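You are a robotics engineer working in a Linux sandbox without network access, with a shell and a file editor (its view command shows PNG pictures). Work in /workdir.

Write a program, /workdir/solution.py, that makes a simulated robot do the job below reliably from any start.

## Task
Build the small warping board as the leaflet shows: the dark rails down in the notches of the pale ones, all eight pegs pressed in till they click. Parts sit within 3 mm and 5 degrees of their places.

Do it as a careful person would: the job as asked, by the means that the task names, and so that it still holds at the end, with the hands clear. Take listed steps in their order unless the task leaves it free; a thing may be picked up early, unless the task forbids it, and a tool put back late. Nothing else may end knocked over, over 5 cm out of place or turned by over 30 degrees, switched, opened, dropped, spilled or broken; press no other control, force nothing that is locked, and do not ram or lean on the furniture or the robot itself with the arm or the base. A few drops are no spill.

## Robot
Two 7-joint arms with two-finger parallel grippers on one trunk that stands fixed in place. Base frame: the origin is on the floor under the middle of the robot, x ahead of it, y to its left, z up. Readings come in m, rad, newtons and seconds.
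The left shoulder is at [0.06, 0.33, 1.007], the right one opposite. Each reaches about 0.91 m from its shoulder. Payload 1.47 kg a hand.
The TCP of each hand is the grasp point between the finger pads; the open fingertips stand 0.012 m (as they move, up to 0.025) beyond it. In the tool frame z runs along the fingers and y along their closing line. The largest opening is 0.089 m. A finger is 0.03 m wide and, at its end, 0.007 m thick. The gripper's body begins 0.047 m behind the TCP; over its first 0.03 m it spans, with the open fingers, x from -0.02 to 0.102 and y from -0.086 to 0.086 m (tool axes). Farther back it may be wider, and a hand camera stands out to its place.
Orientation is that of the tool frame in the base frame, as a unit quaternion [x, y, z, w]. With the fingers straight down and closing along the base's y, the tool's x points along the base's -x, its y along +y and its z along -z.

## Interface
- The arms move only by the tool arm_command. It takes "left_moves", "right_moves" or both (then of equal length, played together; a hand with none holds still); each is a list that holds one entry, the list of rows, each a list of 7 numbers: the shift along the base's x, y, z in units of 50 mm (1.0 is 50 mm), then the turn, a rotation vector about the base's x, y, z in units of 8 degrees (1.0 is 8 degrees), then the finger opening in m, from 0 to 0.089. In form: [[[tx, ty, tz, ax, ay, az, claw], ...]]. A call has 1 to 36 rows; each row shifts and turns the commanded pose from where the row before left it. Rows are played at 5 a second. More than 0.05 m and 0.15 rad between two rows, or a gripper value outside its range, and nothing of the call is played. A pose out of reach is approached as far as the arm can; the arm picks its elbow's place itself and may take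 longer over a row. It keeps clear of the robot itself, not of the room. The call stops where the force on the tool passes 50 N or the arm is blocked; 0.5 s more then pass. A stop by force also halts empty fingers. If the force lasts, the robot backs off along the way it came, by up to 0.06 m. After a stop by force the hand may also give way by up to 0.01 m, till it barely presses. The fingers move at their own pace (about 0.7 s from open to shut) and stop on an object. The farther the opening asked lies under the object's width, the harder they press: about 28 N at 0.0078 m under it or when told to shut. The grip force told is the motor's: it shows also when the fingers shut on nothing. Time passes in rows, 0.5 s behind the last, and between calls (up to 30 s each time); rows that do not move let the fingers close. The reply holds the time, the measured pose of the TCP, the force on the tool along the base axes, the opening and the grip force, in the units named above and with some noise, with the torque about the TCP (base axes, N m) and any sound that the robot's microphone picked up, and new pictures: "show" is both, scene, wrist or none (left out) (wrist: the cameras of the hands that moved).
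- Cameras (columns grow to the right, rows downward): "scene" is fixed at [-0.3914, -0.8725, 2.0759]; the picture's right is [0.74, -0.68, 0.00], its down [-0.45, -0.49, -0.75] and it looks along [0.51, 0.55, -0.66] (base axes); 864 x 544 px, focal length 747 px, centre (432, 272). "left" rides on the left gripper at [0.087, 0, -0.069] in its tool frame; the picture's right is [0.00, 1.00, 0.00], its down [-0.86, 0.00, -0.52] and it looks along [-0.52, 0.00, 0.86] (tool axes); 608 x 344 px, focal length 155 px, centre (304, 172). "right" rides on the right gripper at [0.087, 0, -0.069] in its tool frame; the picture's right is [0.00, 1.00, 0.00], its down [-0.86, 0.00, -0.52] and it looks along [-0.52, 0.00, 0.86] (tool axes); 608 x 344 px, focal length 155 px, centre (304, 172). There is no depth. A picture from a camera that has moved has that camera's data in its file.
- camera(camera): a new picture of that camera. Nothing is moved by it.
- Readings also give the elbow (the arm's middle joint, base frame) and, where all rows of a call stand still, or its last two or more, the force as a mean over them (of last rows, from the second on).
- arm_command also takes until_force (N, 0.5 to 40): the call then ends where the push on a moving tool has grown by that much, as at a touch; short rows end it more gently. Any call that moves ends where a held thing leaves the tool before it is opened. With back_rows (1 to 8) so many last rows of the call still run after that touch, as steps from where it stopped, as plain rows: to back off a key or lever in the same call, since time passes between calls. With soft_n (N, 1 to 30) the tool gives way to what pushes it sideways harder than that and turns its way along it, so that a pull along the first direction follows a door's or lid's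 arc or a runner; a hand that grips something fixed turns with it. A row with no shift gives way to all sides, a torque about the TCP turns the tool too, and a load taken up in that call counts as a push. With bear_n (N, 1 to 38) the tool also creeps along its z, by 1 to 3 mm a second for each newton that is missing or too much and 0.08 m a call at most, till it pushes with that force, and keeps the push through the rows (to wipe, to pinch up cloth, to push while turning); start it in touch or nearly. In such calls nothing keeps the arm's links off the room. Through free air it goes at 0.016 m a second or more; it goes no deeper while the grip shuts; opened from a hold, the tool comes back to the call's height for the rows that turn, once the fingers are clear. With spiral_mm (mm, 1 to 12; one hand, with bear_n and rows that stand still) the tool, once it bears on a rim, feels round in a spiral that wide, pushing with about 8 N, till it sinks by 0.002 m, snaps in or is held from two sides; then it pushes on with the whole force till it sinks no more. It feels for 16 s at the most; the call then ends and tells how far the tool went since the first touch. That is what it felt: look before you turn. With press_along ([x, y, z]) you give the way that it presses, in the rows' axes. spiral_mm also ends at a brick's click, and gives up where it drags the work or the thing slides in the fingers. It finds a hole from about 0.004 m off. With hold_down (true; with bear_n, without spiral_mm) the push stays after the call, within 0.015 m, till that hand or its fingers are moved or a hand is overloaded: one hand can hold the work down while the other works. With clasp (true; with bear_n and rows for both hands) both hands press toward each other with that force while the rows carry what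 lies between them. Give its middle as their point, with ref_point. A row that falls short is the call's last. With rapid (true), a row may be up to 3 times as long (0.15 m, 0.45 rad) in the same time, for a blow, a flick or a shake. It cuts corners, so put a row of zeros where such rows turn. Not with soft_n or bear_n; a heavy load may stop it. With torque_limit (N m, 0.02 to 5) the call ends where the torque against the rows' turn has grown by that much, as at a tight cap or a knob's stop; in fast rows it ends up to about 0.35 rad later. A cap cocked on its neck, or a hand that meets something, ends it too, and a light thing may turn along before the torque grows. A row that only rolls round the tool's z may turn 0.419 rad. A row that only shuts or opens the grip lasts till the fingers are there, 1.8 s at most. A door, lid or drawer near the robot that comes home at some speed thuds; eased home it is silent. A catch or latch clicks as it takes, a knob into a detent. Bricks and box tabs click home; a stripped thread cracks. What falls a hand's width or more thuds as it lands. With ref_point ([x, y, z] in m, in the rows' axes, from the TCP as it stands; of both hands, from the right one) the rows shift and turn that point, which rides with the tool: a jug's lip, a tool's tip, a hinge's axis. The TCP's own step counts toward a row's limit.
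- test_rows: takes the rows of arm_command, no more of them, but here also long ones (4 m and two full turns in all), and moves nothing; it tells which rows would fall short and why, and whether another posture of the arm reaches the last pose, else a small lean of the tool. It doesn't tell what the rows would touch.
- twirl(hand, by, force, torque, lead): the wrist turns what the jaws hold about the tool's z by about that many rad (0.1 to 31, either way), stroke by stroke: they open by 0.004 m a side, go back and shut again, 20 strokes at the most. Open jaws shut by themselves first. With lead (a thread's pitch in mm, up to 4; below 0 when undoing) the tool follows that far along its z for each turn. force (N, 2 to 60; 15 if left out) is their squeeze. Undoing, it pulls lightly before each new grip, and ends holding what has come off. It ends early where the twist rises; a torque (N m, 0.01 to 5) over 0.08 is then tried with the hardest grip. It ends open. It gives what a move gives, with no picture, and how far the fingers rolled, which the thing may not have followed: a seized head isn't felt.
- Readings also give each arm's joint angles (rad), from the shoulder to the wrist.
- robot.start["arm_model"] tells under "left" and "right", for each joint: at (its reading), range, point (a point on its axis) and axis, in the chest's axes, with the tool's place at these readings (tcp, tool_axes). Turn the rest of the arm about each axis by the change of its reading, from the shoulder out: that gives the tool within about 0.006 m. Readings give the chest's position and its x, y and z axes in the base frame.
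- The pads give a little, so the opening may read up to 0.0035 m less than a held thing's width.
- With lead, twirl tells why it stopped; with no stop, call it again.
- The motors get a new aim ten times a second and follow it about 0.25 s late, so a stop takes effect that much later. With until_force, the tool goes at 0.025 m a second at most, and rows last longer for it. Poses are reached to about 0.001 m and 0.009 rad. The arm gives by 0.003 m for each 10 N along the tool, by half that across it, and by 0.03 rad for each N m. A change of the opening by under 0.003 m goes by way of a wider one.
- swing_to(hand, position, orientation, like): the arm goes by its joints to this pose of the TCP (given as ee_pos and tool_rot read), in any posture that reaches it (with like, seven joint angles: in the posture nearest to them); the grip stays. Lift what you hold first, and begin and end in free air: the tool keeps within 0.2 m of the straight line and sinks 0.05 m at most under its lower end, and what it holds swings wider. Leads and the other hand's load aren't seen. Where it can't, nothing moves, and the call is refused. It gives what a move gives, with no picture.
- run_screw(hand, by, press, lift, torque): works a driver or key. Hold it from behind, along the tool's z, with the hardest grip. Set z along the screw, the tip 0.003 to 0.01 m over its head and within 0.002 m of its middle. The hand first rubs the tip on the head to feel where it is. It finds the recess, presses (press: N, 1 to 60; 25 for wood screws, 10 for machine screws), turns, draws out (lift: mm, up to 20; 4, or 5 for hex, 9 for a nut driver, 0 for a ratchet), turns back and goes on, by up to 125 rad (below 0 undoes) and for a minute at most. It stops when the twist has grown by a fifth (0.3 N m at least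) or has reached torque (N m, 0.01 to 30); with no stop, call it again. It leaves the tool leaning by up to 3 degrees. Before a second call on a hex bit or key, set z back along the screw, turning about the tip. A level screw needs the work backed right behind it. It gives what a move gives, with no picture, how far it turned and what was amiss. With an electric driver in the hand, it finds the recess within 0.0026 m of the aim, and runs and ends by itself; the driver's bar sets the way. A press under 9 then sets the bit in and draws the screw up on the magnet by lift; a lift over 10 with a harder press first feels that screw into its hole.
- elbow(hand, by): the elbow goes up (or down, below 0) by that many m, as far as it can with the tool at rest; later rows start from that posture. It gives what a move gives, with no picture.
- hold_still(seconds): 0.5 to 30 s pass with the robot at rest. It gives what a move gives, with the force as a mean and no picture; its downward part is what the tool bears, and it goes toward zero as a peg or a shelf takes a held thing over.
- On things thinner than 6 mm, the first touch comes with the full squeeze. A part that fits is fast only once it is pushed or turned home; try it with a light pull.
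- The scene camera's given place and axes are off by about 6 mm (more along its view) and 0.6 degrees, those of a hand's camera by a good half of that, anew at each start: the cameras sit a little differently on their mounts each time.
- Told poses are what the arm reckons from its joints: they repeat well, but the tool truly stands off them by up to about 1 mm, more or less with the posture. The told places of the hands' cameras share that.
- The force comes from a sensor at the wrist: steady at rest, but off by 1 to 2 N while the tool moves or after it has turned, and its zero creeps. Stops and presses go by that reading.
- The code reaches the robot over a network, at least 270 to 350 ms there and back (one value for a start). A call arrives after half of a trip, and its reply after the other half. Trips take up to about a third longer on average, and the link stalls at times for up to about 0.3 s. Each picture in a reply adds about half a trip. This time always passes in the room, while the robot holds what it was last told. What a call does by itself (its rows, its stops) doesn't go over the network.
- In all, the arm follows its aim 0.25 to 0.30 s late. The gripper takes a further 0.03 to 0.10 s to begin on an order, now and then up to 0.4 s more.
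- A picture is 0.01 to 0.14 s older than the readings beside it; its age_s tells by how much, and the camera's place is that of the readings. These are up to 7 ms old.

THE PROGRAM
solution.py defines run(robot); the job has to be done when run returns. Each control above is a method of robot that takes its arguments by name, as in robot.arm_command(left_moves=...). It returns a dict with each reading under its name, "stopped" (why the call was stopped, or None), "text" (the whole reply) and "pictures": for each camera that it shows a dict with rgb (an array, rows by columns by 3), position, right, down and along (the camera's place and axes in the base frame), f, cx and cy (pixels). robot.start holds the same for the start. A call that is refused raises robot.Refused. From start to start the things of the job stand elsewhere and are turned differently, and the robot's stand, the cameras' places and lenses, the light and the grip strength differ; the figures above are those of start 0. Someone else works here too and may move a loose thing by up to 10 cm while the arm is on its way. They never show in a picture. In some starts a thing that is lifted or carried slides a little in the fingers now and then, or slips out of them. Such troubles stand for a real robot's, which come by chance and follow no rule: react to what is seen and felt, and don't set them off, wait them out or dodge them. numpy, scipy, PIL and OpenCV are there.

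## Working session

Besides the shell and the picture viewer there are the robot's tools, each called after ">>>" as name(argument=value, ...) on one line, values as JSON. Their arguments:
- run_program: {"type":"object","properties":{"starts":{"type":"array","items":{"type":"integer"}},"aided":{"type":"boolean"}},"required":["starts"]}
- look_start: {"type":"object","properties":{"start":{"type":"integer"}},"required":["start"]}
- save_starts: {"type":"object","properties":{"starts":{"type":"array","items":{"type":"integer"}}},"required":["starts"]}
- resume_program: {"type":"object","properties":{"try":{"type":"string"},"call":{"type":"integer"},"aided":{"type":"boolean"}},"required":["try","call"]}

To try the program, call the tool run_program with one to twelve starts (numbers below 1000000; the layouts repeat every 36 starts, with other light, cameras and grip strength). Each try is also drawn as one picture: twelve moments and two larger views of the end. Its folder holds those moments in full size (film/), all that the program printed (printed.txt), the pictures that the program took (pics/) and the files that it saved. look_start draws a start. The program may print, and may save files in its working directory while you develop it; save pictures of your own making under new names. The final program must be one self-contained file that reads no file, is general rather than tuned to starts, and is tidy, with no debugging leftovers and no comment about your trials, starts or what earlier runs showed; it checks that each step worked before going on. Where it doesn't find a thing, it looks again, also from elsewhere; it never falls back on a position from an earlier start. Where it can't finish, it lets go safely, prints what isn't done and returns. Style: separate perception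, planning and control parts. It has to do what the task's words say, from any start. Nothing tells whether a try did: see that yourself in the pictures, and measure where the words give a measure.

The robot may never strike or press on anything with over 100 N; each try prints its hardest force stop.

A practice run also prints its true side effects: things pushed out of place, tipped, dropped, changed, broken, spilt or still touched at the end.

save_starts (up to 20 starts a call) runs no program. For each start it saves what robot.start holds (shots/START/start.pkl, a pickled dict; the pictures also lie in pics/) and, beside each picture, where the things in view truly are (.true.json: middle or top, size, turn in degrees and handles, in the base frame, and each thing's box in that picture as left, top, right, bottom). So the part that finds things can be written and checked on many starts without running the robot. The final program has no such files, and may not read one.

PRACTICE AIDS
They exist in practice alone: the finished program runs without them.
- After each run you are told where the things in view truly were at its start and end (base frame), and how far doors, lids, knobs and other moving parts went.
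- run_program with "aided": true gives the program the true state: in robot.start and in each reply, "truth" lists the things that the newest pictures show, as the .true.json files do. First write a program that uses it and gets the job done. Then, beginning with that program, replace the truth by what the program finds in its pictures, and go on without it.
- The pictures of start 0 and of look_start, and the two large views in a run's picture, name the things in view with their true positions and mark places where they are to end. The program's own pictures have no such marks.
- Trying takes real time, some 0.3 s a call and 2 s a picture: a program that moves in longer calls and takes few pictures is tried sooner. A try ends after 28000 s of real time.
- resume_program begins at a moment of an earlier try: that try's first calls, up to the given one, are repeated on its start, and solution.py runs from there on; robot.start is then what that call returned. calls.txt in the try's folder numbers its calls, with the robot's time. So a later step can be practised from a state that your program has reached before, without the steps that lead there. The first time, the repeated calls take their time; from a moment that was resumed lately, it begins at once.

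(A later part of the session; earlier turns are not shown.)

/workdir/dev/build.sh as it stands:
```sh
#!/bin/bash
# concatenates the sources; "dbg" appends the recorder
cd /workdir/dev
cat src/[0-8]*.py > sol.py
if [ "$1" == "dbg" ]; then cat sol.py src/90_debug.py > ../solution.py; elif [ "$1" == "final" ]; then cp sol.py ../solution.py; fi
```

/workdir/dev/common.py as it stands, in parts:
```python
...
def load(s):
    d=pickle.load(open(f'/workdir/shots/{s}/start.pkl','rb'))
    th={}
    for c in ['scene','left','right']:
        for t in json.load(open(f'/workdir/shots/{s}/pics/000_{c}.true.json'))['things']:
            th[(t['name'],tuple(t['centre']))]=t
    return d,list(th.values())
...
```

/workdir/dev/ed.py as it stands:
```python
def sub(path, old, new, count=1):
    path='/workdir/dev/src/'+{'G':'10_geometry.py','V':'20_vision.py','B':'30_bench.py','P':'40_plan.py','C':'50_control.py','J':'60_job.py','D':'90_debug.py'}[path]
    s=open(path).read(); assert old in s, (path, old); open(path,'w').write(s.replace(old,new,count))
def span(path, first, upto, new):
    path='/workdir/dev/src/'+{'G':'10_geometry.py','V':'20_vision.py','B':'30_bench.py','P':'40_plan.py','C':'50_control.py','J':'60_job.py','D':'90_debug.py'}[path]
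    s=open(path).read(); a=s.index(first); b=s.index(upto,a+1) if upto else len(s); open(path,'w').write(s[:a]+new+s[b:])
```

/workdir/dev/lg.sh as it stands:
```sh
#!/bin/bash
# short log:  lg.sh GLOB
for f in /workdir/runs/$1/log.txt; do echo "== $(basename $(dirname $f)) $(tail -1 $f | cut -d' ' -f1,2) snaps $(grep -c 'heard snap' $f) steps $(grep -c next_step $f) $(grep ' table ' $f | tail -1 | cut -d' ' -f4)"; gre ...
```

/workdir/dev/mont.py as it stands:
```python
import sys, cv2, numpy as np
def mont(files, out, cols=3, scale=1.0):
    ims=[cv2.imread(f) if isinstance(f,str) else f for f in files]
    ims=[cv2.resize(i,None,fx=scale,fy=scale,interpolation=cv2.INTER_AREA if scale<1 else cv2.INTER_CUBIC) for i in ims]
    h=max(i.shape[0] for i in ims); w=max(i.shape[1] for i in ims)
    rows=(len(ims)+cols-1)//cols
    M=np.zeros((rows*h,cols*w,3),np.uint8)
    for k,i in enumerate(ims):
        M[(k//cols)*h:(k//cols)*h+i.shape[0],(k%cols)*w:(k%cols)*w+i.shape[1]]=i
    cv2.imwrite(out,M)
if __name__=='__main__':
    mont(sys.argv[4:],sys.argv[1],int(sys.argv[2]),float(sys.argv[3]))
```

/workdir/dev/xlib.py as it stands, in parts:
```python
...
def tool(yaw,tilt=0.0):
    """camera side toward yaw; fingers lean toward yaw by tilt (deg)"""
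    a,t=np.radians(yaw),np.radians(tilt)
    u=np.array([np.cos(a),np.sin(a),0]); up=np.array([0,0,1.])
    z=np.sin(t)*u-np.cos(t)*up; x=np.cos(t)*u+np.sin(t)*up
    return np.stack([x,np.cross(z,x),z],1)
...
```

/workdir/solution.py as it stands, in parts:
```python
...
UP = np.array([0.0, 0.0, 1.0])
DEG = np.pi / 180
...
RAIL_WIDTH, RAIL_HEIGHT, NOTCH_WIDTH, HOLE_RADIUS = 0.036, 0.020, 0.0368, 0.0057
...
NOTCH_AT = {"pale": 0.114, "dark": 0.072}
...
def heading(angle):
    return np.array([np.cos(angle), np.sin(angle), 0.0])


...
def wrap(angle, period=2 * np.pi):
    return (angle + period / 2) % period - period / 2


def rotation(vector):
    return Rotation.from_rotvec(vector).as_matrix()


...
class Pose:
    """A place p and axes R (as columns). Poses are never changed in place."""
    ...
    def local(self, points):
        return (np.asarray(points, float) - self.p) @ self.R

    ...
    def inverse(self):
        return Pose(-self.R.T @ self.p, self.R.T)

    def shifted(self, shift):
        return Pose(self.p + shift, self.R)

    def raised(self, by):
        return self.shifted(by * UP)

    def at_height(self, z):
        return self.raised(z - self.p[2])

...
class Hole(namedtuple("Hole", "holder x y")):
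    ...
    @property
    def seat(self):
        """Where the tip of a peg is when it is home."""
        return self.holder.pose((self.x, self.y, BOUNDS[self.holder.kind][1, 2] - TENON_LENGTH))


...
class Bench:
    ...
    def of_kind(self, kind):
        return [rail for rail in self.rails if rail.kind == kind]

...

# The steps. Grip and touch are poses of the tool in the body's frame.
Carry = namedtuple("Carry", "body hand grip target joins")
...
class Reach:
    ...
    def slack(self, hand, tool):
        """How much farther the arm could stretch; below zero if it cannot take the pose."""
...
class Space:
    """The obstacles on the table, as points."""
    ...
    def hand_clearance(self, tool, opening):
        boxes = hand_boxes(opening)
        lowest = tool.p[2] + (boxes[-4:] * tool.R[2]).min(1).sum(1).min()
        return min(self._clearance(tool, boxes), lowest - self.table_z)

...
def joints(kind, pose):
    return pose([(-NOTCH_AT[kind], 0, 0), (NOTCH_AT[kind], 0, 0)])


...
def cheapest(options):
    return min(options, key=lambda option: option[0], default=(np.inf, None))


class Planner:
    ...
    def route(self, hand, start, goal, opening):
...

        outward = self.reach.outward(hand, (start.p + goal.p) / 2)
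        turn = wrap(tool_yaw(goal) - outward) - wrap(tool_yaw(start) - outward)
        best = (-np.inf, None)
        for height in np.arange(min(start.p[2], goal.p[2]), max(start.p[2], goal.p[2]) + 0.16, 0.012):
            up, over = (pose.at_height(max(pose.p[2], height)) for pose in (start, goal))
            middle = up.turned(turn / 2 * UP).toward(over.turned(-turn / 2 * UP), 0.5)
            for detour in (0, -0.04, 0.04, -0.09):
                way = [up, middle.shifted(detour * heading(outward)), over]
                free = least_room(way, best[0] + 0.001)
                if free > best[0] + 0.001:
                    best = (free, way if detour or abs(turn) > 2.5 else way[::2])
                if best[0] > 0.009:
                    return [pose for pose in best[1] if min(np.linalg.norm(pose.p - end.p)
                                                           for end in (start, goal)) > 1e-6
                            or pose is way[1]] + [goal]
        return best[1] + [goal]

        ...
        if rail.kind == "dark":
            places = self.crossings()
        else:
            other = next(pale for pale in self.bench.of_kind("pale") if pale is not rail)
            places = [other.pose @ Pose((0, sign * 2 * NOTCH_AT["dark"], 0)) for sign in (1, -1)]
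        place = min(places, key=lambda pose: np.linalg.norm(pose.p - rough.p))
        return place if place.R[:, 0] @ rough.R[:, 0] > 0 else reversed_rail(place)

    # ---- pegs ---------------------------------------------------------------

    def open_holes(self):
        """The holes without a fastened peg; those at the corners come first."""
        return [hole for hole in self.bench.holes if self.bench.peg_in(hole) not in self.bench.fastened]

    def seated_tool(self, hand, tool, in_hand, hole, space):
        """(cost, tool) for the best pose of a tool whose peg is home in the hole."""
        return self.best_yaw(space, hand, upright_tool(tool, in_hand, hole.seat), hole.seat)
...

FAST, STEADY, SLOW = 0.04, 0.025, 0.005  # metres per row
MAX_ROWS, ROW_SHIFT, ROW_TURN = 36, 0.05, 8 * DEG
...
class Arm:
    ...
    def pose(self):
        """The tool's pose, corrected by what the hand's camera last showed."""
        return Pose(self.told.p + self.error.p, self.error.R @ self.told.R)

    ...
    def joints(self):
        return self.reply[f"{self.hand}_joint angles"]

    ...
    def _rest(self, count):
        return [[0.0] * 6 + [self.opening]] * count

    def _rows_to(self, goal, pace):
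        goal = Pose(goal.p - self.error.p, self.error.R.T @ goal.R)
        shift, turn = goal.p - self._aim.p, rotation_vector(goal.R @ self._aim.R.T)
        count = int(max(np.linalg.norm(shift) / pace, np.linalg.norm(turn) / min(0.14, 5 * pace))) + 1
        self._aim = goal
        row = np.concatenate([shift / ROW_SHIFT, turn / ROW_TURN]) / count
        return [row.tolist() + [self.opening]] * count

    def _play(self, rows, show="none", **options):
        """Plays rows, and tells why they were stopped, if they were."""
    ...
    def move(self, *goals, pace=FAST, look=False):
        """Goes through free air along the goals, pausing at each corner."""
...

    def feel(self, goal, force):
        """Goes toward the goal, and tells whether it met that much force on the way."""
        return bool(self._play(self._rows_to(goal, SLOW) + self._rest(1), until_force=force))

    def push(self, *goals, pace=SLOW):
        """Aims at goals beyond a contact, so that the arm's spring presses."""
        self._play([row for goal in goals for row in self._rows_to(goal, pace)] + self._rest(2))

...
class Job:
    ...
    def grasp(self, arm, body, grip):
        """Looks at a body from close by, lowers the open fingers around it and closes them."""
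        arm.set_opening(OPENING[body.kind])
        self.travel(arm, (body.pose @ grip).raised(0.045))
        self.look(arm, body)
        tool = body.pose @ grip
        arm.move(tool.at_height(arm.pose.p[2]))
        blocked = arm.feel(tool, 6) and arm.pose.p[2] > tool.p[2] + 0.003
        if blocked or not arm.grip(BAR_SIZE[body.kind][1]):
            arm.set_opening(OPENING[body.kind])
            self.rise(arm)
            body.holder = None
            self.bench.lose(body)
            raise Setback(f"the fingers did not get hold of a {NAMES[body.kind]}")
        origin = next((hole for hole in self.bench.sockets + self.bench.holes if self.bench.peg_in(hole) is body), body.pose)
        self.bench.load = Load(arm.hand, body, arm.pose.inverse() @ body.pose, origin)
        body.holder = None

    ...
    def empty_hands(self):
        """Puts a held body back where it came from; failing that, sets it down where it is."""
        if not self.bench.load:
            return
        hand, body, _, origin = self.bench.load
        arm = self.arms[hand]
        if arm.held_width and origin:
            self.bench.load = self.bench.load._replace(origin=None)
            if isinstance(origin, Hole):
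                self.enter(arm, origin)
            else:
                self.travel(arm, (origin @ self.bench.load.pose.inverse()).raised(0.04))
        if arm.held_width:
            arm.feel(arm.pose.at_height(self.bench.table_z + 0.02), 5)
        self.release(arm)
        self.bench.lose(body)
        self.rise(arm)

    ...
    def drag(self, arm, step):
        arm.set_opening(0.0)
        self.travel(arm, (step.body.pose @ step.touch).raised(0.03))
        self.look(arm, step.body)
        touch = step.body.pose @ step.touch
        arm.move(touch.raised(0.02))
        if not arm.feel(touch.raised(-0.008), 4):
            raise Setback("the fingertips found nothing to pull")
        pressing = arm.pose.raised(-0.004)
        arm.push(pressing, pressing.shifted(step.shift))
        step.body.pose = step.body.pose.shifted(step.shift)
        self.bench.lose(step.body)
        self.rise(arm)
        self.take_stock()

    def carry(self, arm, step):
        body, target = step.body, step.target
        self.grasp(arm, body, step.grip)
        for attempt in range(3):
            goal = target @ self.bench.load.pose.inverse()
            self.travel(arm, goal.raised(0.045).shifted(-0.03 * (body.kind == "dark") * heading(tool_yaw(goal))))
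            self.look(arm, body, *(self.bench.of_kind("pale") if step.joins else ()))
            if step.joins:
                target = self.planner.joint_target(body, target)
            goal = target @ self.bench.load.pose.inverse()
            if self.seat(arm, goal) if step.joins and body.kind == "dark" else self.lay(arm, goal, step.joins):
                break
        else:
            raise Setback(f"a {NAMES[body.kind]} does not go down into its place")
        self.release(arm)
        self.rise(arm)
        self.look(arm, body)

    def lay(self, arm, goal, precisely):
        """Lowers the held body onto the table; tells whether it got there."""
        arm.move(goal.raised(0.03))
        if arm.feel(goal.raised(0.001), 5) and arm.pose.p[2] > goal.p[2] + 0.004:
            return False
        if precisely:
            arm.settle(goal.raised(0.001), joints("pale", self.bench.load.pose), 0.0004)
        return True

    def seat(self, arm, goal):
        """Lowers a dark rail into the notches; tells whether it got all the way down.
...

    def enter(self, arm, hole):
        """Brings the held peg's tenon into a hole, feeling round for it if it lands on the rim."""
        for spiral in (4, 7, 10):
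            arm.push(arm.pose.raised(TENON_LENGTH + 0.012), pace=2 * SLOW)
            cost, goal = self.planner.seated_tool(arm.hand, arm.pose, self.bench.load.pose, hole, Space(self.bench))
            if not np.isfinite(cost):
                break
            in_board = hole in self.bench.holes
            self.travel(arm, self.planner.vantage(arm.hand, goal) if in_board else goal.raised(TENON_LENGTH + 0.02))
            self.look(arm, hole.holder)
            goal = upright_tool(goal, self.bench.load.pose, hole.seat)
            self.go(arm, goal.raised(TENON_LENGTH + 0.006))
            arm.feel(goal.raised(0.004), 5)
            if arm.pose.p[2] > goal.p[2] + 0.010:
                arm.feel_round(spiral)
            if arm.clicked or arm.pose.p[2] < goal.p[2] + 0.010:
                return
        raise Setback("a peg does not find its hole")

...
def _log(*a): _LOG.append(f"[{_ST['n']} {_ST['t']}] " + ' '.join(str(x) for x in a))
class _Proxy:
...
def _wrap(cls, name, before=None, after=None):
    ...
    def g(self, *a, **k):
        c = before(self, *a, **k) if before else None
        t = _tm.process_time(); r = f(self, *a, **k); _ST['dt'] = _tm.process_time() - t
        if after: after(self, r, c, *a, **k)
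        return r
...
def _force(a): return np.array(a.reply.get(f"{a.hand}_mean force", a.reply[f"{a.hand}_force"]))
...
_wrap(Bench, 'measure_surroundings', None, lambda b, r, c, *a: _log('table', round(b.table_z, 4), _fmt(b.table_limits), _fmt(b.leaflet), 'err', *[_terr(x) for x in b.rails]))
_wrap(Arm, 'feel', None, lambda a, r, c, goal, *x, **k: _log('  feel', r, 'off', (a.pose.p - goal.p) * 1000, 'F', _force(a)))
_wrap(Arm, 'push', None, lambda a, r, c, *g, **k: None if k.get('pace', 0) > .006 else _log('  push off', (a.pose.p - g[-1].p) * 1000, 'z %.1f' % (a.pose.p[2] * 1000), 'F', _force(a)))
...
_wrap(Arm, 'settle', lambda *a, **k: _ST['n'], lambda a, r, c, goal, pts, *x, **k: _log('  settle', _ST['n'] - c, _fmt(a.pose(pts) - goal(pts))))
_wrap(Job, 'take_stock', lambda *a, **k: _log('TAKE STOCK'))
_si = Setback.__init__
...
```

```bash
cd /workdir/dev; export OMP_NUM_THREADS=1 OPENBLAS_NUM_THREADS=1; cat > e.py <<'E'
from ed import *
sub('P','''                way = [up, middle.shifted(detour * heading(outward)), over]
''','''                way = [up, middle.shifted(detour * heading(outward)), over]
                if load and detour < 0 and way[1].p[0] < self.bench.table_limits[0, 0] + 0.12:
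                    continue
''')
sub('P','''    # ---- pegs ----''','''    def seating(self, hand, target, stroke):
        """Tool poses that take a held dark rail from the rims of the notches down into them.

        Three times the rail is tipped, so that one edge dips below a rim, and slid until that
        edge bears on the pale rail, which lines the joint up: sideways for both joints, then
        lengthwise for the joint at the low end, and for the one at the high end.
        """
        apart = [min(target.local(joints("pale", rail.pose)), key=np.linalg.norm)[0] for rail in self.bench.of_kind("pale")]
        excess = np.ptp(apart) / 2 - NOTCH_AT["dark"]
        space, options = Space(self.bench, self.bench.rails), []
        for forward, sideways in itertools.product((1, -1), repeat=2):
            tools = []
            for joint, along, across, lift, roll, pitch in SEATING:
                underside = Pose((forward * (joint * excess + along * stroke), sideways * across * stroke,
                                  lift - RAIL_HEIGHT / 2), rotation(-DEG * np.array([sideways * roll, forward * pitch, 0])))
                tools.append(target @ underside @ Pose(RAIL_HEIGHT / 2 * UP) @ self.bench.load.pose.inverse())
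            room = [min(self.reach.slack(hand, tool), space.hand_clearance(tool, RAIL_WIDTH)) for tool in tools]
            options.append((-min(room) - np.mean(room), tools))
        return cheapest(options)[1]

    # ---- pegs ----''')
sub('P','''# The steps. Grip''','''# A dark rail's way into the notches: the joint that it aims for (-1 low, 1 high), its shifts along
# and across in strokes, the height of its underside, and its roll and pitch in degrees.
SEATING = [(-1, -0.8, -2.0, 0.0200, 0, 0),
           (-1, -0.8, -1.0, 0.0194, 6, 0), (-1, -0.8, 0.9, 0.0194, 6, 0), (-1, -0.8, 1.3, 0.0160, 0, 0),
           (-1, -0.8, 0.0, 0.0133, 0, 3), (-1, 0.9, 0.0, 0.0133, 0, 3), (-1, 1.3, 0.0, 0.0100, 0, 3),
           (1, -0.8, 0.0, 0.0095, 0, 3),
           (1, -0.8, 0.0, 0.0058, 0, 3), (1, 0.9, 0.0, 0.0058, 0, 3), (1, 1.3, 0.0, 0.0040, 0, 1.8),
           (0, 0.0, 0.0, 0.0030, 0, 0)]

# The steps. Grip''')
span('C','    def feel(self','    def push','''    def feel(self, *goals, force, pace=SLOW):
        """Goes along the goals, and tells whether it met that much force on the way."""
        rows = [row for goal in goals for row in self._rows_to(goal, pace) + self._rest(min(len(goals), 2))]
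        return bool(self._play(rows, until_force=force))

''')
sub('C','FAST, STEADY, SLOW = 0.04, 0.025, 0.005 ','FAST, STEADY, SLOW, CREEPING = 0.04, 0.025, 0.005, 0.0015 ')
sub('J','arm.feel(tool, 6)','arm.feel(tool, force=6)')
sub('J','self.bench.table_z + 0.02), 5)','self.bench.table_z + 0.02), force=5)')
sub('J','touch.raised(-0.008), 4)','touch.raised(-0.008), force=4)')
sub('J','goal.raised(0.001), 5)','goal.raised(0.001), force=5)')
sub('J','goal.raised(0.004), 5)','goal.raised(0.004), force=5)')
sub('J','''        for attempt in range(3):
            goal = target @''','''        for stroke in (0.002, 0.003, 0.002, 0.004):
            goal = target @''')
sub('J','''            goal = target @ self.bench.load.pose.inverse()
            if self.seat(arm, goal) if step.joins and body.kind == "dark" else self.lay(arm, goal, step.joins):
''','''            notched = step.joins and body.kind == "dark"
            if self.seat(arm, target, stroke) if notched else self.lay(arm, target, step.joins):
''')
sub('J','''    def lay(self, arm, goal, precisely):
        """Lowers the held body onto the table; tells whether it got there."""
''','''    def lay(self, arm, target, precisely):
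        """Lowers the held body onto the table; tells whether it got there."""
        goal = target @ self.bench.load.pose.inverse()
''')
span('J','    def seat','    def enter','''    def seat(self, arm, target, stroke):
        """Works a dark rail into the notches, after a touch for their height; tells whether it got down."""
        touch, *way = self.planner.seating(arm.hand, target, stroke)
        arm.move(touch.raised(0.015))
        arm.feel(touch.raised(-0.014), force=4)
        higher = arm.pose.p[2] - touch.p[2]
        higher = max(higher, wrap(higher, RAIL_HEIGHT / 2))
        goal = (target @ self.bench.load.pose.inverse()).raised(higher)
        if not arm.feel(*(tool.raised(higher) for tool in way), force=6, pace=CREEPING):
            arm.push(goal.raised(-0.005), goal)
        if arm.pose.p[2] < goal.p[2] + 0.002:
            return True
        arm.push(goal.at_height(arm.pose.p[2] + 0.005), goal.raised(0.03))
        return False

''')
sub('D',"lambda a, r, c, goal, *x, **k: _log('  feel', r, 'off', (a.pose.p - goal.p) * 1000, 'F', _force(a)))","lambda a, r, c, *g, **k: _log('  feel' + 'WAY' * (len(g) > 1), r, 'off', (a.pose.p - g[-1].p) * 1000, 'F', _force(a)))")
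sub('D',"_wrap(Job, 'take_stock',","_wrap(Job, 'seat', None, lambda j, r, c, *a: _log('SEAT', r, a[2]))\n_wrap(Job, 'take_stock',")
E
python3 e.py; ./build.sh dbg; sed -i 's/SETBACK\\|/SETBACK\\|SEAT False\\|/' lg.sh; CODE=/workdir/solution.py TAIL=6 python3 replay.py 013_start1 56; grep -n "next_step" ../runs/013_start1/log.txt | head -3 | cut -c1-80
```

```text
Taking stock: the right arm was stopped in row 5 (right hand): the force on the tool changed by as much as was asked; the commanded pose now lies on the row's line, as far along as the tool got.
Taking stock: the right arm does not reach its goal.
[45 129.1]   pales: shear -0.84 spacing -0.40 1.20
[47 133.1] SETBACK the right arm was stopped in row 5 (right hand): the force on the tool changed by as much as was asked; the commanded pose now lies on the row's line, as far along as the tool got
[49 142.8] SETBACK the right arm does not reach its goal
[50 144.5]   feel True off [0.8 0.3 5.9] F [0.5 0.3 0.3]
[52 148.0] TAKE STOCK
[54 151.2] SETBACK the left arm does not reach its goal
19:[26 79.4] next_step 0.3s Carry(pale[ 585.  -135.7  748.2]y-75.9 left [-1.8  0
29:[38 109.6] next_step 0.2s Carry(dark[ 694.5 -374.2  748.2]y14.7 right [ 0.   
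44:[54 151.2] next_step 0.0s Carry(dark[ 720.7 -461.2  748.2]y-3.0 right [-1.8  
```

>>> run_program(starts=[0,2,4,5,6,8,9,10], aided=true)

```text
start 0: the program ran to its end; ended at 536 s after 198 calls; force stops 0; side effects: none; picture: runs/014_start0/film.png
truly, at the start (base frame, m): long pale rail middle [0.628, 0.109, 0.75], turned -107.0 degrees; long pale rail middle [0.757, 0.018, 0.75], turned -77.0 degrees; short dark rail middle [0.785, -0.204, 0.75], turned 165.0 degrees; short dark rail middle [0.708, -0.325, 0.75], turned 23.0 degrees; board peg middle [0.622, 0.469, 0.793], turned 179.0 degrees; board peg middle [0.621, 0.419, 0.793], turned 179.0 degrees; board peg middle [0.621, 0.369, 0.793], turned 179.0 degrees; board peg middle [0.62, 0.319, 0.793], turned 179.0 degrees; board peg middle [0.682, 0.469, 0.793], turned 179.0 degrees; board peg middle [0.681, 0.419, 0.793], turned 179.0 degrees; board peg middle [0.681, 0.369, 0.793], turned 179.0 degrees; board peg middle [0.68, 0.319, 0.793], turned 179.0 degrees; door middle [0.1, 0.772, 0.999], turned to 0.0 degrees (shut 0.0, open 100.0); door lever middle [0.389, 0.772, 1.021], turned to -0.0 degrees (shut 0.0, open 40.0)
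truly, at the end (base frame, m): long pale rail middle [0.601, 0.099, 0.75], turned -90.0 degrees; long pale rail middle [0.745, 0.1, 0.75], turned -89.0 degrees; short dark rail middle [0.674, -0.015, 0.75], turned -180.0 degrees; short dark rail middle [0.672, 0.213, 0.75], turned 0.0 degrees; board peg middle [0.746, 0.138, 0.789], turned 150.0 degrees; board peg middle [0.746, 0.062, 0.789], turned 114.0 degrees; board peg middle [0.745, 0.214, 0.789], turned 131.0 degrees; board peg middle [0.746, -0.014, 0.788], turned 119.0 degrees; board peg middle [0.6, 0.137, 0.788], turned 148.0 degrees; board peg middle [0.601, 0.06, 0.789], turned 110.0 degrees; board peg middle [0.6, 0.213, 0.789], turned 130.0 degrees; board peg middle [0.602, -0.016, 0.789], turned 113.0 degrees; peg stand middle [0.651, 0.395, 0.752], turned -91.0 degrees
truly, parts that move: door turns from 0 (shut) to 100 (open) degrees: 0 at the start, 0 to 0 on the way, 0 at the end; door lever turns from 0 (shut) to 40 (open) degrees: -0 at the start, -0 to -0 on the way, -0 at the end
Done: the rails are joined, and all eight pegs have clicked.

start 2: the program ran to its end; ended at 642 s after 242 calls; force stops 0; side effects: none; picture: runs/014_start2/film.png
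truly, at the start (base frame, m): long pale rail middle [0.623, 0.022, 0.75], turned -88.0 degrees; long pale rail middle [0.737, 0.048, 0.75], turned 105.0 degrees; short dark rail middle [0.758, -0.204, 0.75], turned 4.0 degrees; short dark rail middle [0.624, -0.298, 0.75], turned -19.0 degrees; board peg middle [0.69, 0.451, 0.793], turned 180.0 degrees; board peg middle [0.69, 0.401, 0.793], turned 180.0 degrees; board peg middle [0.689, 0.351, 0.793], turned 180.0 degrees; board peg middle [0.689, 0.301, 0.793], turned 180.0 degrees; board peg middle [0.75, 0.45, 0.793], turned 180.0 degrees; board peg middle [0.75, 0.4, 0.793], turned 180.0 degrees; board peg middle [0.749, 0.35, 0.793], turned 180.0 degrees; board peg middle [0.749, 0.3, 0.793], turned 180.0 degrees; door lever middle [0.339, 0.772, 1.021], turned to -0.0 degrees (shut 0.0, open 40.0); door middle [0.05, 0.772, 0.999], turned to 0.0 degrees (shut 0.0, open 100.0)
truly, at the end (base frame, m): long pale rail middle [0.577, 0.078, 0.75], turned -89.0 degrees; long pale rail middle [0.721, 0.08, 0.75], turned 91.0 degrees; short dark rail middle [0.651, -0.035, 0.75], turned 1.0 degrees; short dark rail middle [0.646, 0.193, 0.75], turned 1.0 degrees; board peg middle [0.576, 0.116, 0.789], turned 147.0 degrees; board peg middle [0.578, 0.04, 0.789], turned 132.0 degrees; board peg middle [0.575, 0.192, 0.788], turned 128.0 degrees; board peg middle [0.579, -0.036, 0.789], turned 101.0 degrees; board peg middle [0.721, 0.118, 0.789], turned 151.0 degrees; board peg middle [0.722, 0.042, 0.789], turned 115.0 degrees; board peg middle [0.719, 0.194, 0.789], turned 132.0 degrees; board peg middle [0.723, -0.034, 0.789], turned 106.0 degrees; peg stand middle [0.719, 0.375, 0.752], turned -90.0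 degrees
truly, parts that move: door lever turns from 0 (shut) to 40 (open) degrees: -0 at the start, -0 to -0 on the way, -0 at the end; door turns from 0 (shut) to 100 (open) degrees: 0 at the start, 0 to 0 on the way, 0 at the end
Taking stock: a part slipped out of the left hand.
Done: the rails are joined, and all eight pegs have clicked.

start 4: the program ran to its end; ended at 840 s after 293 calls; force stops 0; side effects: none; picture: runs/014_start4/film.png
truly, at the start (base frame, m): long pale rail middle [0.59, -0.056, 0.75], turned -87.0 degrees; long pale rail middle [0.78, -0.061, 0.75], turned 85.0 degrees; short dark rail middle [0.654, -0.229, 0.75], turned -89.0 degrees; short dark rail middle [0.921, -0.296, 0.75], turned 61.0 degrees; board peg middle [0.603, 0.332, 0.793], turned 177.0 degrees; board peg middle [0.6, 0.282, 0.793], turned 177.0 degrees; board peg middle [0.598, 0.232, 0.793], turned 177.0 degrees; board peg middle [0.595, 0.182, 0.793], turned 177.0 degrees; board peg middle [0.663, 0.329, 0.793], turned 177.0 degrees; board peg middle [0.66, 0.279, 0.793], turned 177.0 degrees; board peg middle [0.658, 0.229, 0.793], turned 177.0 degrees; board peg middle [0.655, 0.179, 0.793], turned 177.0 degrees; door lever middle [0.389, 0.672, 1.021], turned to -0.0 degrees (shut 0.0, open 40.0); door middle [0.1, 0.672, 0.999], turned to 0.0 degrees (shut 0.0, open 100.0)
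truly, at the end (base frame, m): long pale rail middle [0.601, -0.119, 0.75], turned -90.0 degrees; long pale rail middle [0.745, -0.121, 0.75], turned 90.0 degrees; short dark rail middle [0.672, -0.234, 0.75], turned -1.0 degrees; short dark rail middle [0.673, -0.006, 0.75], turned -1.0 degrees; board peg middle [0.745, -0.082, 0.789], turned 121.0 degrees; board peg middle [0.602, -0.005, 0.789], turned -152.0 degrees; board peg middle [0.745, -0.158, 0.789], turned 130.0 degrees; board peg middle [0.744, -0.235, 0.789], turned 140.0 degrees; board peg middle [0.601, -0.082, 0.789], turned 139.0 degrees; board peg middle [0.601, -0.158, 0.789], turned 91.0 degrees; board peg middle [0.745, -0.007, 0.789], turned -129.0 degrees; board peg middle [0.6, -0.233, 0.789], turned 96.0 degrees; peg stand middle [0.629, 0.256, 0.752], turned -93.0 degrees
truly, parts that move: door lever turns from 0 (shut) to 40 (open) degrees: -0 at the start, -0 to -0 on the way, -0 at the end; door turns from 0 (shut) to 100 (open) degrees: 0 at the start, 0 to 0 on the way, 0 at the end
Taking stock: a dark rail is not where it was.
Taking stock: a dark rail does not go down into its place.
Done: the rails are joined, and all eight pegs have clicked.

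start 5: the program ran to its end; ended at 545 s after 197 calls; force stops 0; side effects: none; picture: runs/014_start5/film.png
truly, at the start (base frame, m): long pale rail middle [0.606, -0.021, 0.75], turned -93.0 degrees; long pale rail middle [0.726, -0.008, 0.75], turned 87.0 degrees; short dark rail middle [0.748, -0.277, 0.75], turned -1.0 degrees; short dark rail middle [0.632, -0.353, 0.75], turned -9.0 degrees; board peg middle [0.625, 0.33, 0.793], turned -155.0 degrees; board peg middle [0.646, 0.285, 0.793], turned -155.0 degrees; board peg middle [0.667, 0.239, 0.793], turned -155.0 degrees; board peg middle [0.689, 0.194, 0.793], turned -155.0 degrees; board peg middle [0.68, 0.355, 0.793], turned -155.0 degrees; board peg middle [0.701, 0.31, 0.793], turned -155.0 degrees; board peg middle [0.722, 0.265, 0.793], turned -155.0 degrees; board peg middle [0.743, 0.219, 0.793], turned -155.0 degrees; door lever middle [0.339, 0.722, 1.021], turned to -0.0 degrees (shut 0.0, open 40.0); door middle [0.05, 0.722, 0.999], turned to 0.0 degrees (shut 0.0, open 100.0)
truly, at the end (base frame, m): long pale rail middle [0.582, -0.001, 0.75], turned -91.0 degrees; long pale rail middle [0.727, -0.002, 0.75], turned 89.0 degrees; short dark rail middle [0.654, -0.115, 0.75], turned 0.0 degrees; short dark rail middle [0.656, 0.113, 0.75], turned 0.0 degrees; board peg middle [0.727, -0.04, 0.789], turned 177.0 degrees; board peg middle [0.728, 0.112, 0.789], turned -133.0 degrees; board peg middle [0.726, -0.116, 0.79], turned 120.0 degrees; board peg middle [0.582, -0.115, 0.789], turned -159.0 degrees; board peg middle [0.728, 0.037, 0.789], turned 179.0 degrees; board peg middle [0.583, 0.037, 0.789], turned -147.0 degrees; board peg middle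 [0.582, -0.039, 0.789], turned -148.0 degrees; board peg middle [0.584, 0.113, 0.788], turned -144.0 degrees; peg stand middle [0.684, 0.275, 0.752], turned -65.0 degrees
truly, parts that move: door lever turns from 0 (shut) to 40 (open) degrees: -0 at the start, -0 to -0 on the way, -0 at the end; door turns from 0 (shut) to 100 (open) degrees: 0 at the start, 0 to 0 on the way, 0 at the end
Taking stock: a pale rail is not where it was.
Done: the rails are joined, and all eight pegs have clicked.

start 6: the program ran to its end; ended at 498 s after 192 calls; force stops 0; side effects: none; picture: runs/014_start6/film.png
truly, at the start (base frame, m): long pale rail middle [0.625, -0.082, 0.75], turned 74.0 degrees; long pale rail middle [0.752, -0.136, 0.75], turned 97.0 degrees; short dark rail middle [0.679, -0.355, 0.75], turned -12.0 degrees; short dark rail middle [0.674, -0.477, 0.75], turned -7.0 degrees; board peg middle [0.632, 0.246, 0.793], turned -146.0 degrees; board peg middle [0.66, 0.205, 0.793], turned -146.0 degrees; board peg middle [0.688, 0.163, 0.793], turned -146.0 degrees; board peg middle [0.717, 0.122, 0.793], turned -146.0 degrees; board peg middle [0.682, 0.28, 0.793], turned -146.0 degrees; board peg middle [0.71, 0.238, 0.793], turned -146.0 degrees; board peg middle [0.738, 0.197, 0.793], turned -146.0 degrees; board peg middle [0.766, 0.156, 0.793], turned -146.0 degrees; peg stand middle [0.699, 0.201, 0.752], turned -56.0 degrees
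truly, at the end (base frame, m): long pale rail middle [0.577, -0.1, 0.75], turned 91.0 degrees; long pale rail middle [0.721, -0.099, 0.75], turned 91.0 degrees; short dark rail middle [0.65, -0.213, 0.75], turned 1.0 degrees; short dark rail middle [0.647, 0.015, 0.75], turned 1.0 degrees; board peg middle [0.722, -0.137, 0.789], turned -177.0 degrees; board peg middle [0.719, 0.016, 0.789], turned -148.0 degrees; board peg middle [0.722, -0.213, 0.79], turned 162.0 degrees; board peg middle [0.578, -0.214, 0.789], turned -162.0 degrees; board peg middle [0.721, -0.06, 0.789], turned 177.0 degrees; board peg middle [0.576, -0.062, 0.789], turned -151.0 degrees; board peg middle [0.577, -0.138, 0.789], turned -165.0 degrees; board peg middle [0.575, 0.014, 0.789], turned -152.0 degrees; door lever middle [0.339, 0.622, 1.021], turned to -0.0 degrees (shut 0.0, open 40.0); peg stand middle [0.699, 0.2, 0.752], turned -55.0 degrees
truly, parts that move: door lever turns from 0 (shut) to 40 (open) degrees: -0 at the start, -0 to -0 on the way, -0 at the end; door turns from 0 (shut) to 100 (open) degrees: 0 at the start, 0 to 0 on the way, 0 at the end
Done: the rails are joined, and all eight pegs have clicked.

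start 8: the program ran to its end; ended at 788 s after 286 calls; force stops 0; side effects: none; picture: runs/014_start8/film.png
truly, at the start (base frame, m): long pale rail middle [0.61, -0.091, 0.75], turned -91.0 degrees; long pale rail middle [0.799, -0.246, 0.75], turned 76.0 degrees; short dark rail middle [0.544, -0.168, 0.75], turned 92.0 degrees; short dark rail middle [0.583, -0.414, 0.75], turned -72.0 degrees; board peg middle [0.603, 0.294, 0.793], turned -172.0 degrees; board peg middle [0.61, 0.244, 0.793], turned -172.0 degrees; board peg middle [0.617, 0.195, 0.793], turned -172.0 degrees; board peg middle [0.625, 0.146, 0.793], turned -172.0 degrees; board peg middle [0.662, 0.303, 0.793], turned -172.0 degrees; board peg middle [0.669, 0.253, 0.793], turned -172.0 degrees; board peg middle [0.677, 0.204, 0.793], turned -172.0 degrees; board peg middle [0.684, 0.154, 0.793], turned -172.0 degrees; peg stand middle [0.643, 0.224, 0.752], turned -82.0 degrees; door lever middle [0.339, 0.622, 1.021], turned to -0.0 degrees (shut 0.0, open 40.0)
truly, at the end (base frame, m): long pale rail middle [0.725, -0.078, 0.75], turned -90.0 degrees; long pale rail middle [0.581, -0.077, 0.75], turned 90.0 degrees; short dark rail middle [0.654, -0.191, 0.75], turned 180.0 degrees; short dark rail middle [0.653, 0.037, 0.75], turned 0.0 degrees; board peg middle [0.726, -0.04, 0.789], turned 150.0 degrees; board peg middle [0.582, -0.116, 0.789], turned -156.0 degrees; board peg middle [0.581, 0.037, 0.789], turned -154.0 degrees; board peg middle [0.726, -0.192, 0.789], turned 147.0 degrees; board peg middle [0.581, -0.039, 0.789], turned 156.0 degrees; board peg middle [0.726, -0.116, 0.79], turned 101.0 degrees; board peg middle [0.725, 0.036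, 0.789], turned -138.0 degrees; board peg middle [0.582, -0.191, 0.789], turned -154.0 degrees; peg stand middle [0.643, 0.224, 0.752], turned -82.0 degrees; door lever middle [0.339, 0.622, 1.021], turned to -0.0 degrees (shut 0.0, open 40.0)
truly, parts that move: door lever turns from 0 (shut) to 40 (open) degrees: -0 at the start, -0 to -0 on the way, -0 at the end; door turns from 0 (shut) to 100 (open) degrees: 0 at the start, 0 to 0 on the way, 0 at the end
Taking stock: a dark rail does not go down into its place.
Done: the rails are joined, and all eight pegs have clicked.

start 9: the program ran to its end; ended at 708 s after 257 calls; force stops 0; side effects: none; picture: runs/014_start9/film.png
truly, at the start (base frame, m): long pale rail middle [0.599, -0.055, 0.75], turned -83.0 degrees; long pale rail middle [0.722, 0.002, 0.75], turned 96.0 degrees; short dark rail middle [0.652, -0.276, 0.75], turned -15.0 degrees; short dark rail middle [0.7, -0.371, 0.75], turned -176.0 degrees; board peg middle [0.59, 0.401, 0.793], turned -171.0 degrees; board peg middle [0.598, 0.352, 0.793], turned -171.0 degrees; board peg middle [0.606, 0.303, 0.793], turned -171.0 degrees; board peg middle [0.614, 0.253, 0.793], turned -171.0 degrees; board peg middle [0.649, 0.411, 0.793], turned -171.0 degrees; board peg middle [0.658, 0.362, 0.793], turned -171.0 degrees; board peg middle [0.666, 0.312, 0.793], turned -171.0 degrees; board peg middle [0.674, 0.263, 0.793], turned -171.0 degrees; door lever middle [0.339, 0.722, 1.021], turned to -0.0 degrees (shut 0.0, open 40.0); door middle [0.05, 0.722, 0.999], turned to 0.0 degrees (shut 0.0, open 100.0)
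truly, at the end (base frame, m): long pale rail middle [0.582, 0.035, 0.75], turned -88.0 degrees; long pale rail middle [0.726, 0.039, 0.75], turned 92.0 degrees; short dark rail middle [0.657, -0.077, 0.75], turned 1.0 degrees; short dark rail middle [0.65, 0.151, 0.75], turned -179.0 degrees; board peg middle [0.725, 0.077, 0.789], turned 161.0 degrees; board peg middle [0.727, 0.001, 0.789], turned 117.0 degrees; board peg middle [0.723, 0.153, 0.789], turned -133.0 degrees; board peg middle [0.729, -0.075, 0.789], turned 120.0 degrees; board peg middle [0.581, 0.073, 0.788], turned 155.0 degrees; board peg middle [0.583, -0.003, 0.789], turned 107.0 degrees; board peg middle [0.578, 0.149, 0.789], turned -139.0 degrees; board peg middle [0.585, -0.079, 0.789], turned -152.0 degrees; peg stand middle [0.632, 0.332, 0.752], turned -81.0 degrees
truly, parts that move: door lever turns from 0 (shut) to 40 (open) degrees: -0 at the start, -0 to -0 on the way, -0 at the end; door turns from 0 (shut) to 100 (open) degrees: 0 at the start, 0 to 0 on the way, 0 at the end
Taking stock: a dark rail does not go down into its place.
Done: the rails are joined, and all eight pegs have clicked.

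start 10: the program ran to its end; ended at 590 s after 222 calls; force stops 0; side effects: none; picture: runs/014_start10/film.png
truly, at the start (base frame, m): long pale rail middle [0.6, 0.048, 0.75], turned -94.0 degrees; long pale rail middle [0.526, 0.076, 0.75], turned -93.0 degrees; short dark rail middle [0.794, -0.057, 0.75], turned 116.0 degrees; short dark rail middle [0.74, -0.279, 0.75], turned -17.0 degrees; board peg middle [0.702, 0.378, 0.793], turned 175.0 degrees; board peg middle [0.698, 0.328, 0.793], turned 175.0 degrees; board peg middle [0.694, 0.278, 0.793], turned 175.0 degrees; board peg middle [0.689, 0.228, 0.793], turned 175.0 degrees; board peg middle [0.762, 0.372, 0.793], turned 175.0 degrees; board peg middle [0.758, 0.323, 0.793], turned 175.0 degrees; board peg middle [0.753, 0.273, 0.793], turned 175.0 degrees; board peg middle [0.749, 0.223, 0.793], turned 175.0 degrees; door lever middle [0.339, 0.772, 1.021], turned to -0.0 degrees (shut 0.0, open 40.0); door middle [0.05, 0.772, 0.999], turned to 0.0 degrees (shut 0.0, open 100.0)
truly, at the end (base frame, m): long pale rail middle [0.685, -0.003, 0.75], turned -91.0 degrees; long pale rail middle [0.542, 0.0, 0.75], turned -91.0 degrees; short dark rail middle [0.616, 0.112, 0.75], turned 179.0 degrees; short dark rail middle [0.611, -0.116, 0.75], turned -1.0 degrees; board peg middle [0.542, 0.038, 0.788], turned 140.0 degrees; board peg middle [0.541, -0.038, 0.789], turned 104.0 degrees; board peg middle [0.544, 0.114, 0.789], turned 119.0 degrees; board peg middle [0.539, -0.114, 0.79], turned 103.0 degrees; board peg middle [0.686, 0.034, 0.789], turned 145.0 degrees; board peg middle [0.684, -0.042, 0.789], turned 110.0 degrees; board peg middle [0.688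, 0.11, 0.789], turned 124.0 degrees; board peg middle [0.683, -0.118, 0.789], turned 100.0 degrees; peg stand middle [0.725, 0.3, 0.752], turned -95.0 degrees
truly, parts that move: door lever turns from 0 (shut) to 40 (open) degrees: -0 at the start, -0 to -0 on the way, -0 at the end; door turns from 0 (shut) to 100 (open) degrees: 0 at the start, 0 to 0 on the way, 0 at the end
Taking stock: a part slipped out of the right hand.
Taking stock: a dark rail is not where it was.
Done: the rails are joined, and all eight pegs have clicked.
```

```bash
cd /workdir/dev; ./lg.sh '014*'; grep -h -B1 -A1 feelWAY ../runs/014*/log.txt | grep -v "^--" | cut -d']' -f2- | paste - - - | tr -s ' \t' | cut -c1-200
```

```text
== 014_start0 [196 528.5] snaps 8 steps 14 0.74
== 014_start10 [222 589.9] snaps 8 steps 17 0.7398
[33 100.8] STOPPED stopped in row 10 (right hand): the held thing left the tool; the commanded pose is now the measured one
[33 100.8] SETBACK a part slipped out of the right hand
[80 225.1] SETBACK a dark rail is not where it was
== 014_start2 [242 642.1] snaps 8 steps 17 0.7403
[62 174.5] SEAT False 0.002
[144 395.4] SETBACK a part slipped out of the left hand
== 014_start4 [293 839.8] snaps 8 steps 18 0.7402
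[60 164.4] SETBACK a dark rail is not where it was
[90 249.2] SEAT False 0.002
[125 358.1] SEAT False 0.002
[131 382.1] SEAT False 0.003
[139 412.7] SEAT False 0.002
[146 439.2] SEAT False 0.004
[146 439.2] SETBACK a dark rail does not go down into its place
[165 500.0] SEAT False 0.002
== 014_start5 [197 545.1] snaps 8 steps 15 0.7397
[40 115.7] SETBACK a pale rail is not where it was
[69 197.4] SEAT False 0.002
== 014_start6 [192 497.5] snaps 8 steps 14 0.7397
== 014_start8 [286 787.8] snaps 8 steps 18 0.7403
[71 207.9] SEAT False 0.002
[78 234.1] SEAT False 0.003
[84 257.0] SEAT False 0.002
[90 279.8] SEAT False 0.004
[90 279.8] SETBACK a dark rail does not go down into its place
[129 378.6] SEAT False 0.002
== 014_start9 [257 707.4] snaps 8 steps 16 0.7394
[68 188.3] SEAT False 0.002
[76 218.4] SEAT False 0.003
[82 242.8] SEAT False 0.002
[89 270.2] SEAT False 0.004
[89 270.2] SETBACK a dark rail does not go down into its place
[135 396.9] SEAT False 0.002
 feel True off [ 0.3 0. 14.4] F [-0.1 -0.5 0.7]	 feelWAY False off [ 0.6 -0.1 -0.4] F [ 0.1 0.2 -0.4]	 push off [-0.1 0.4 -0.4] z 770.3 F [ 0.2 -0.1 1.3]
 feel True off [ 1.2 -0.4 14.5] F [-0.1 0. 0.2]	 feelWAY False off [-0.3 1. -0.2] F [-0.1 0. -0.6]	 push off [-0.6 1.2 0. ] z 770.1 F [-0.2 0.1 0.7]
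 feel True off [ 0.2 0.2 14. ] F [0.5 0.2 0.3]	 feelWAY False off [0.1 0. 0.1] F [ 0.1 -0.1 -0.6]	 push off [-0.3 0.4 0. ] z 767.0 F [-0.1 -0.2 0.7]
 feel True off [ 0.3 -0.3 14.9] F [-0.6 0. 0.5]	 feelWAY False off [ 1.2 -0.2 0.2] F [-0.2 0.1 -0.7]	 push off [ 0.9 -0.9 0. ] z 769.5 F [0.6 0.7 0.7]
 feel True off [ 0.4 -0.2 14. ] F [ 0.1 -0.3 -0.7]	 feelWAY True off [-3.5 1.3 7.6] F [ 0.2 -0.1 1.1]	 push off [ 0.1 -0.4 -0.3] z 810.5 F [ 0. 0.1 -0.8]
 feel True off [ 0.6 0.4 14. ] F [-0.1 -0.1 0.4]	 feelWAY False off [ 0.7 -0.5 -0.4] F [ 0. 0.2 -1. ]	 push off [ 0.5 -0.4 0.3] z 781.9 F [0.4 0.1 0.7]
 feel True off [ 1. -0.2 13.7] F [ 0.5 0.1 -0.6]	 feelWAY False off [-0.9 0.3 -0.3] F [ 0.2 -0.3 -0.5]	 push off [-1. 0.1 0.4] z 771.4 F [0.1 0.3 0.7]
 feel True off [ 0.4 -0.3 13.1] F [-0.2 -0.2 -0.5]	 feelWAY True off [-2.7 0.7 5.8] F [-0.5 -0.4 0.4]	 push off [0.1 0.2 0. ] z 795.6 F [ 0. 0.1 -0.8]
 feel True off [ 0.1 0.2 13.9] F [ 0.7 0.3 -0.2]	 feelWAY False off [ 0.5 -0.1 -0.4] F [ 0.1 -0.3 -0.5]	 push off [0.5 0.1 0.1] z 766.1 F [ 0. -0. 0.8]
 feel True off [-0.3 -0.5 14. ] F [-0.2 0.2 -0.5]	 feelWAY False off [ 2.3 -0.6 3.1] F [1.4 0.3 3.2]	 push off [ 2.4 -0.3 4.9] z 774.7 F [-0.5 -0.3 6.3]
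 feel True off [ 1. 0.2 13.8] F [ 0. 0.6 -0.3]	 feelWAY True off [-3.6 -1.3 6.4] F [0.4 1.2 0.4]	 push off [ 0.5 -0.2 -0.2] z 799.1 F [-0.5 0.1 -1.1]
 feel True off [ 0.4 0.4 14. ] F [0.5 0. 0.3]	 feelWAY False off [ 2. -1.6 3.5] F [1.4 0.4 3.2]	 push off [ 1.9 -1.2 5.1] z 773.9 F [-0.1 -0.6 6.5]
 feel True off [ 0.1 -0.4 14.4] F [ 0. -0.3 -0.4]	 feelWAY True off [-5.3 -0.7 5.8] F [0. 1. 1.2]	 push off [ 0.3 -0.4 -0.4] z 798.3 F [-0.1 0.1 -1. ]
 feel True off [ 0.2 0.1 13.9] F [0.4 0.2 0.1]	 feelWAY True off [-6.4 -1.4 5.7] F [0.4 0. 1.1]	 push off [ 0.4 -0. 0.6] z 801.8 F [-0.3 0.1 -1.5]
 feel True off [ 0.4 -0.3 13.5] F [ 0.3 -0.2 0. ]	 feelWAY False off [ 1.1 -0.2 1.6] F [ 0.4 0. -0.5]	 push off [0.5 0.2 1. ] z 770.9 F [0.6 0. 0.9]
 feel True off [ 0.3 -0.9 14.2] F [-1. 0.1 0. ]	 feelWAY True off [2.6 0.9 6. ] F [ 1.6 -0.7 4.4]	 push off [ 0.6 -0.3 -0.1] z 798.4 F [ 0.2 -0.1 -0.8]
 feel True off [ 0.4 -0.4 14.4] F [-0.3 -0.3 0.4]	 feelWAY False off [ 0.7 2.2 -0.2] F [ 0.3 0.3 -0.7]	 push off [0.7 2.1 0.1] z 768.8 F [0.6 0.3 0.2]
 feel True off [-0.2 -0.2 14.9] F [-0.3 0.1 0.1]	 feelWAY False off [ 0.4 1.2 -0.1] F [ 0.2 0.3 -0.6]	 push off [ 0.1 1.4 -0.3] z 769.2 F [-0.1 -0. 0.5]
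 feel True off [ 0.6 -0.3 13.9] F [-0.6 0.1 1. ]	 feelWAY False off [0.1 0.4 0.1] F [-0. -0. -0.7]	 push off [0.3 0.3 0.2] z 766.9 F [-0.1 -0.2 0.6]
 feel True off [ 0.5 -0.2 14.1] F [-0.5 -0.1 0.6]	 feelWAY False off [ 1. 0.1 -0.6] F [ 0.1 -0.2 -0.7]	 push off [ 1.8 0.2 -0.1] z 769.4 F [-0.2 -0.1 0.3]
 feel True off [ 0. -0.3 14.4] F [ 0. -0.1 -0.6]	 feelWAY False off [1.9 1.1 5.2] F [ 1.5 -0.3 4.6]	 push off [2. 1. 6.1] z 772.3 F [-0.6 -1. 7. ]
 feel True off [-0.3 0.8 14.5] F [-0.6 -0.1 0.5]	 feelWAY True off [ 4.9 -1. 3.3] F [0.2 0.2 0.7]	 push off [-0.4 0.5 -0.7] z 795.0 F [ 0.2 -0. -0.9]
 feel True off [-0.1 0.2 14.4] F [0.3 0.1 0.1]	 feelWAY True off [-0.5 0.3 6.4] F [-0.2 0.3 0.9]	 push off [ 0.2 0. -0.3] z 794.9 F [-0. 0. -1.]
 feel True off [ 0.4 0.4 14.6] F [0.2 0. 0.2]	 feelWAY True off [-1.6 -0.1 8.2] F [-0.9 -0.1 0.7]	 push off [ 0.6 -0.1 -0.1] z 794.9 F [-0.2 -0. -0.6]
 feel True off [ 1. -0.9 13.7] F [0.4 0.3 0.5]	 feelWAY False off [ 1.1 -0.3 4.3] F [0.8 0.3 5.2]	 push off [ 0.4 -0.3 4.9] z 774.9 F [-0.4 -0.4 7.6]
 feel True off [-0.7 -0.2 13.7] F [ 0.2 0. -0.2]	 feelWAY False off [0.1 0.8 0.3] F [ 0.2 -0.3 -0.7]	 push off [-0.5 0.9 0. ] z 769.5 F [0.3 0.2 0.6]
 feel True off [-0.1 0.8 14.3] F [-0.4 -0.4 0.6]	 feelWAY False off [-0.6 -0.6 -0.5] F [ 0.1 -0. -0.7]	 push off [-0.5 -1.1 0.1] z 766.3 F [0.3 0.3 0.6]
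 feel True off [ 0.4 -0.2 14.2] F [ 0. 0.3 -0.7]	 feelWAY False off [2.6 0.6 4.1] F [ 0.2 -0.6 5.7]	 push off [2.8 0.7 5.8] z 771.4 F [-0. -0.3 8. ]
 feel True off [ 0.9 0.4 13.9] F [-0.7 0. 0.6]	 feelWAY False off [ 2.6 -0.4 4.4] F [2.5 0.6 5.6]	 push off [ 2.1 -0.3 5.9] z 771.0 F [1.6 0.1 8.1]
 feel True off [-0.6 -0.3 13.7] F [-0.4 0. 1.4]	 feelWAY True off [2.2 1.2 3.9] F [-0.5 -0.6 0.6]	 push off [-0.1 -0.1 -1.2] z 793.2 F [-0.1 -0. -0.8]
 feel True off [ 1.1 0.1 14. ] F [-0.3 0.1 0.3]	 feelWAY True off [5.6 1. 3.8] F [-0.1 0.3 0.6]	 push off [ 0. 0.2 -0.1] z 794.3 F [-0.1 -0.1 -0.7]
 feel True off [ 0.9 0.1 14.3] F [0.1 0. 0.1]	 feelWAY False off [-1. -0.2 -0.1] F [ 0.3 -0.1 -0.8]	 push off [-1.5 -0.2 0.2] z 768.7 F [ 0.2 -0.2 0.6]
 feel True off [-0.6 1.2 3.3] F [ 0.1 -0.2 0.3]	 feelWAY True off [ 2.4 -0.3 17.4] F [-0.4 -0.6 2.1]	 push off [-1.9 0.3 -0.2] z 799.1 F [-0.1 -0.1 -0.6]
 feel True off [-0.4 0.1 14.3] F [ 0.1 0.2 -0.1]	 feelWAY False off [0.1 0.1 1.1] F [-0.1 -0.1 -0.7]	 push off [-0.2 -0.3 0.6] z 770.0 F [-0.1 0.1 -0.3]
```

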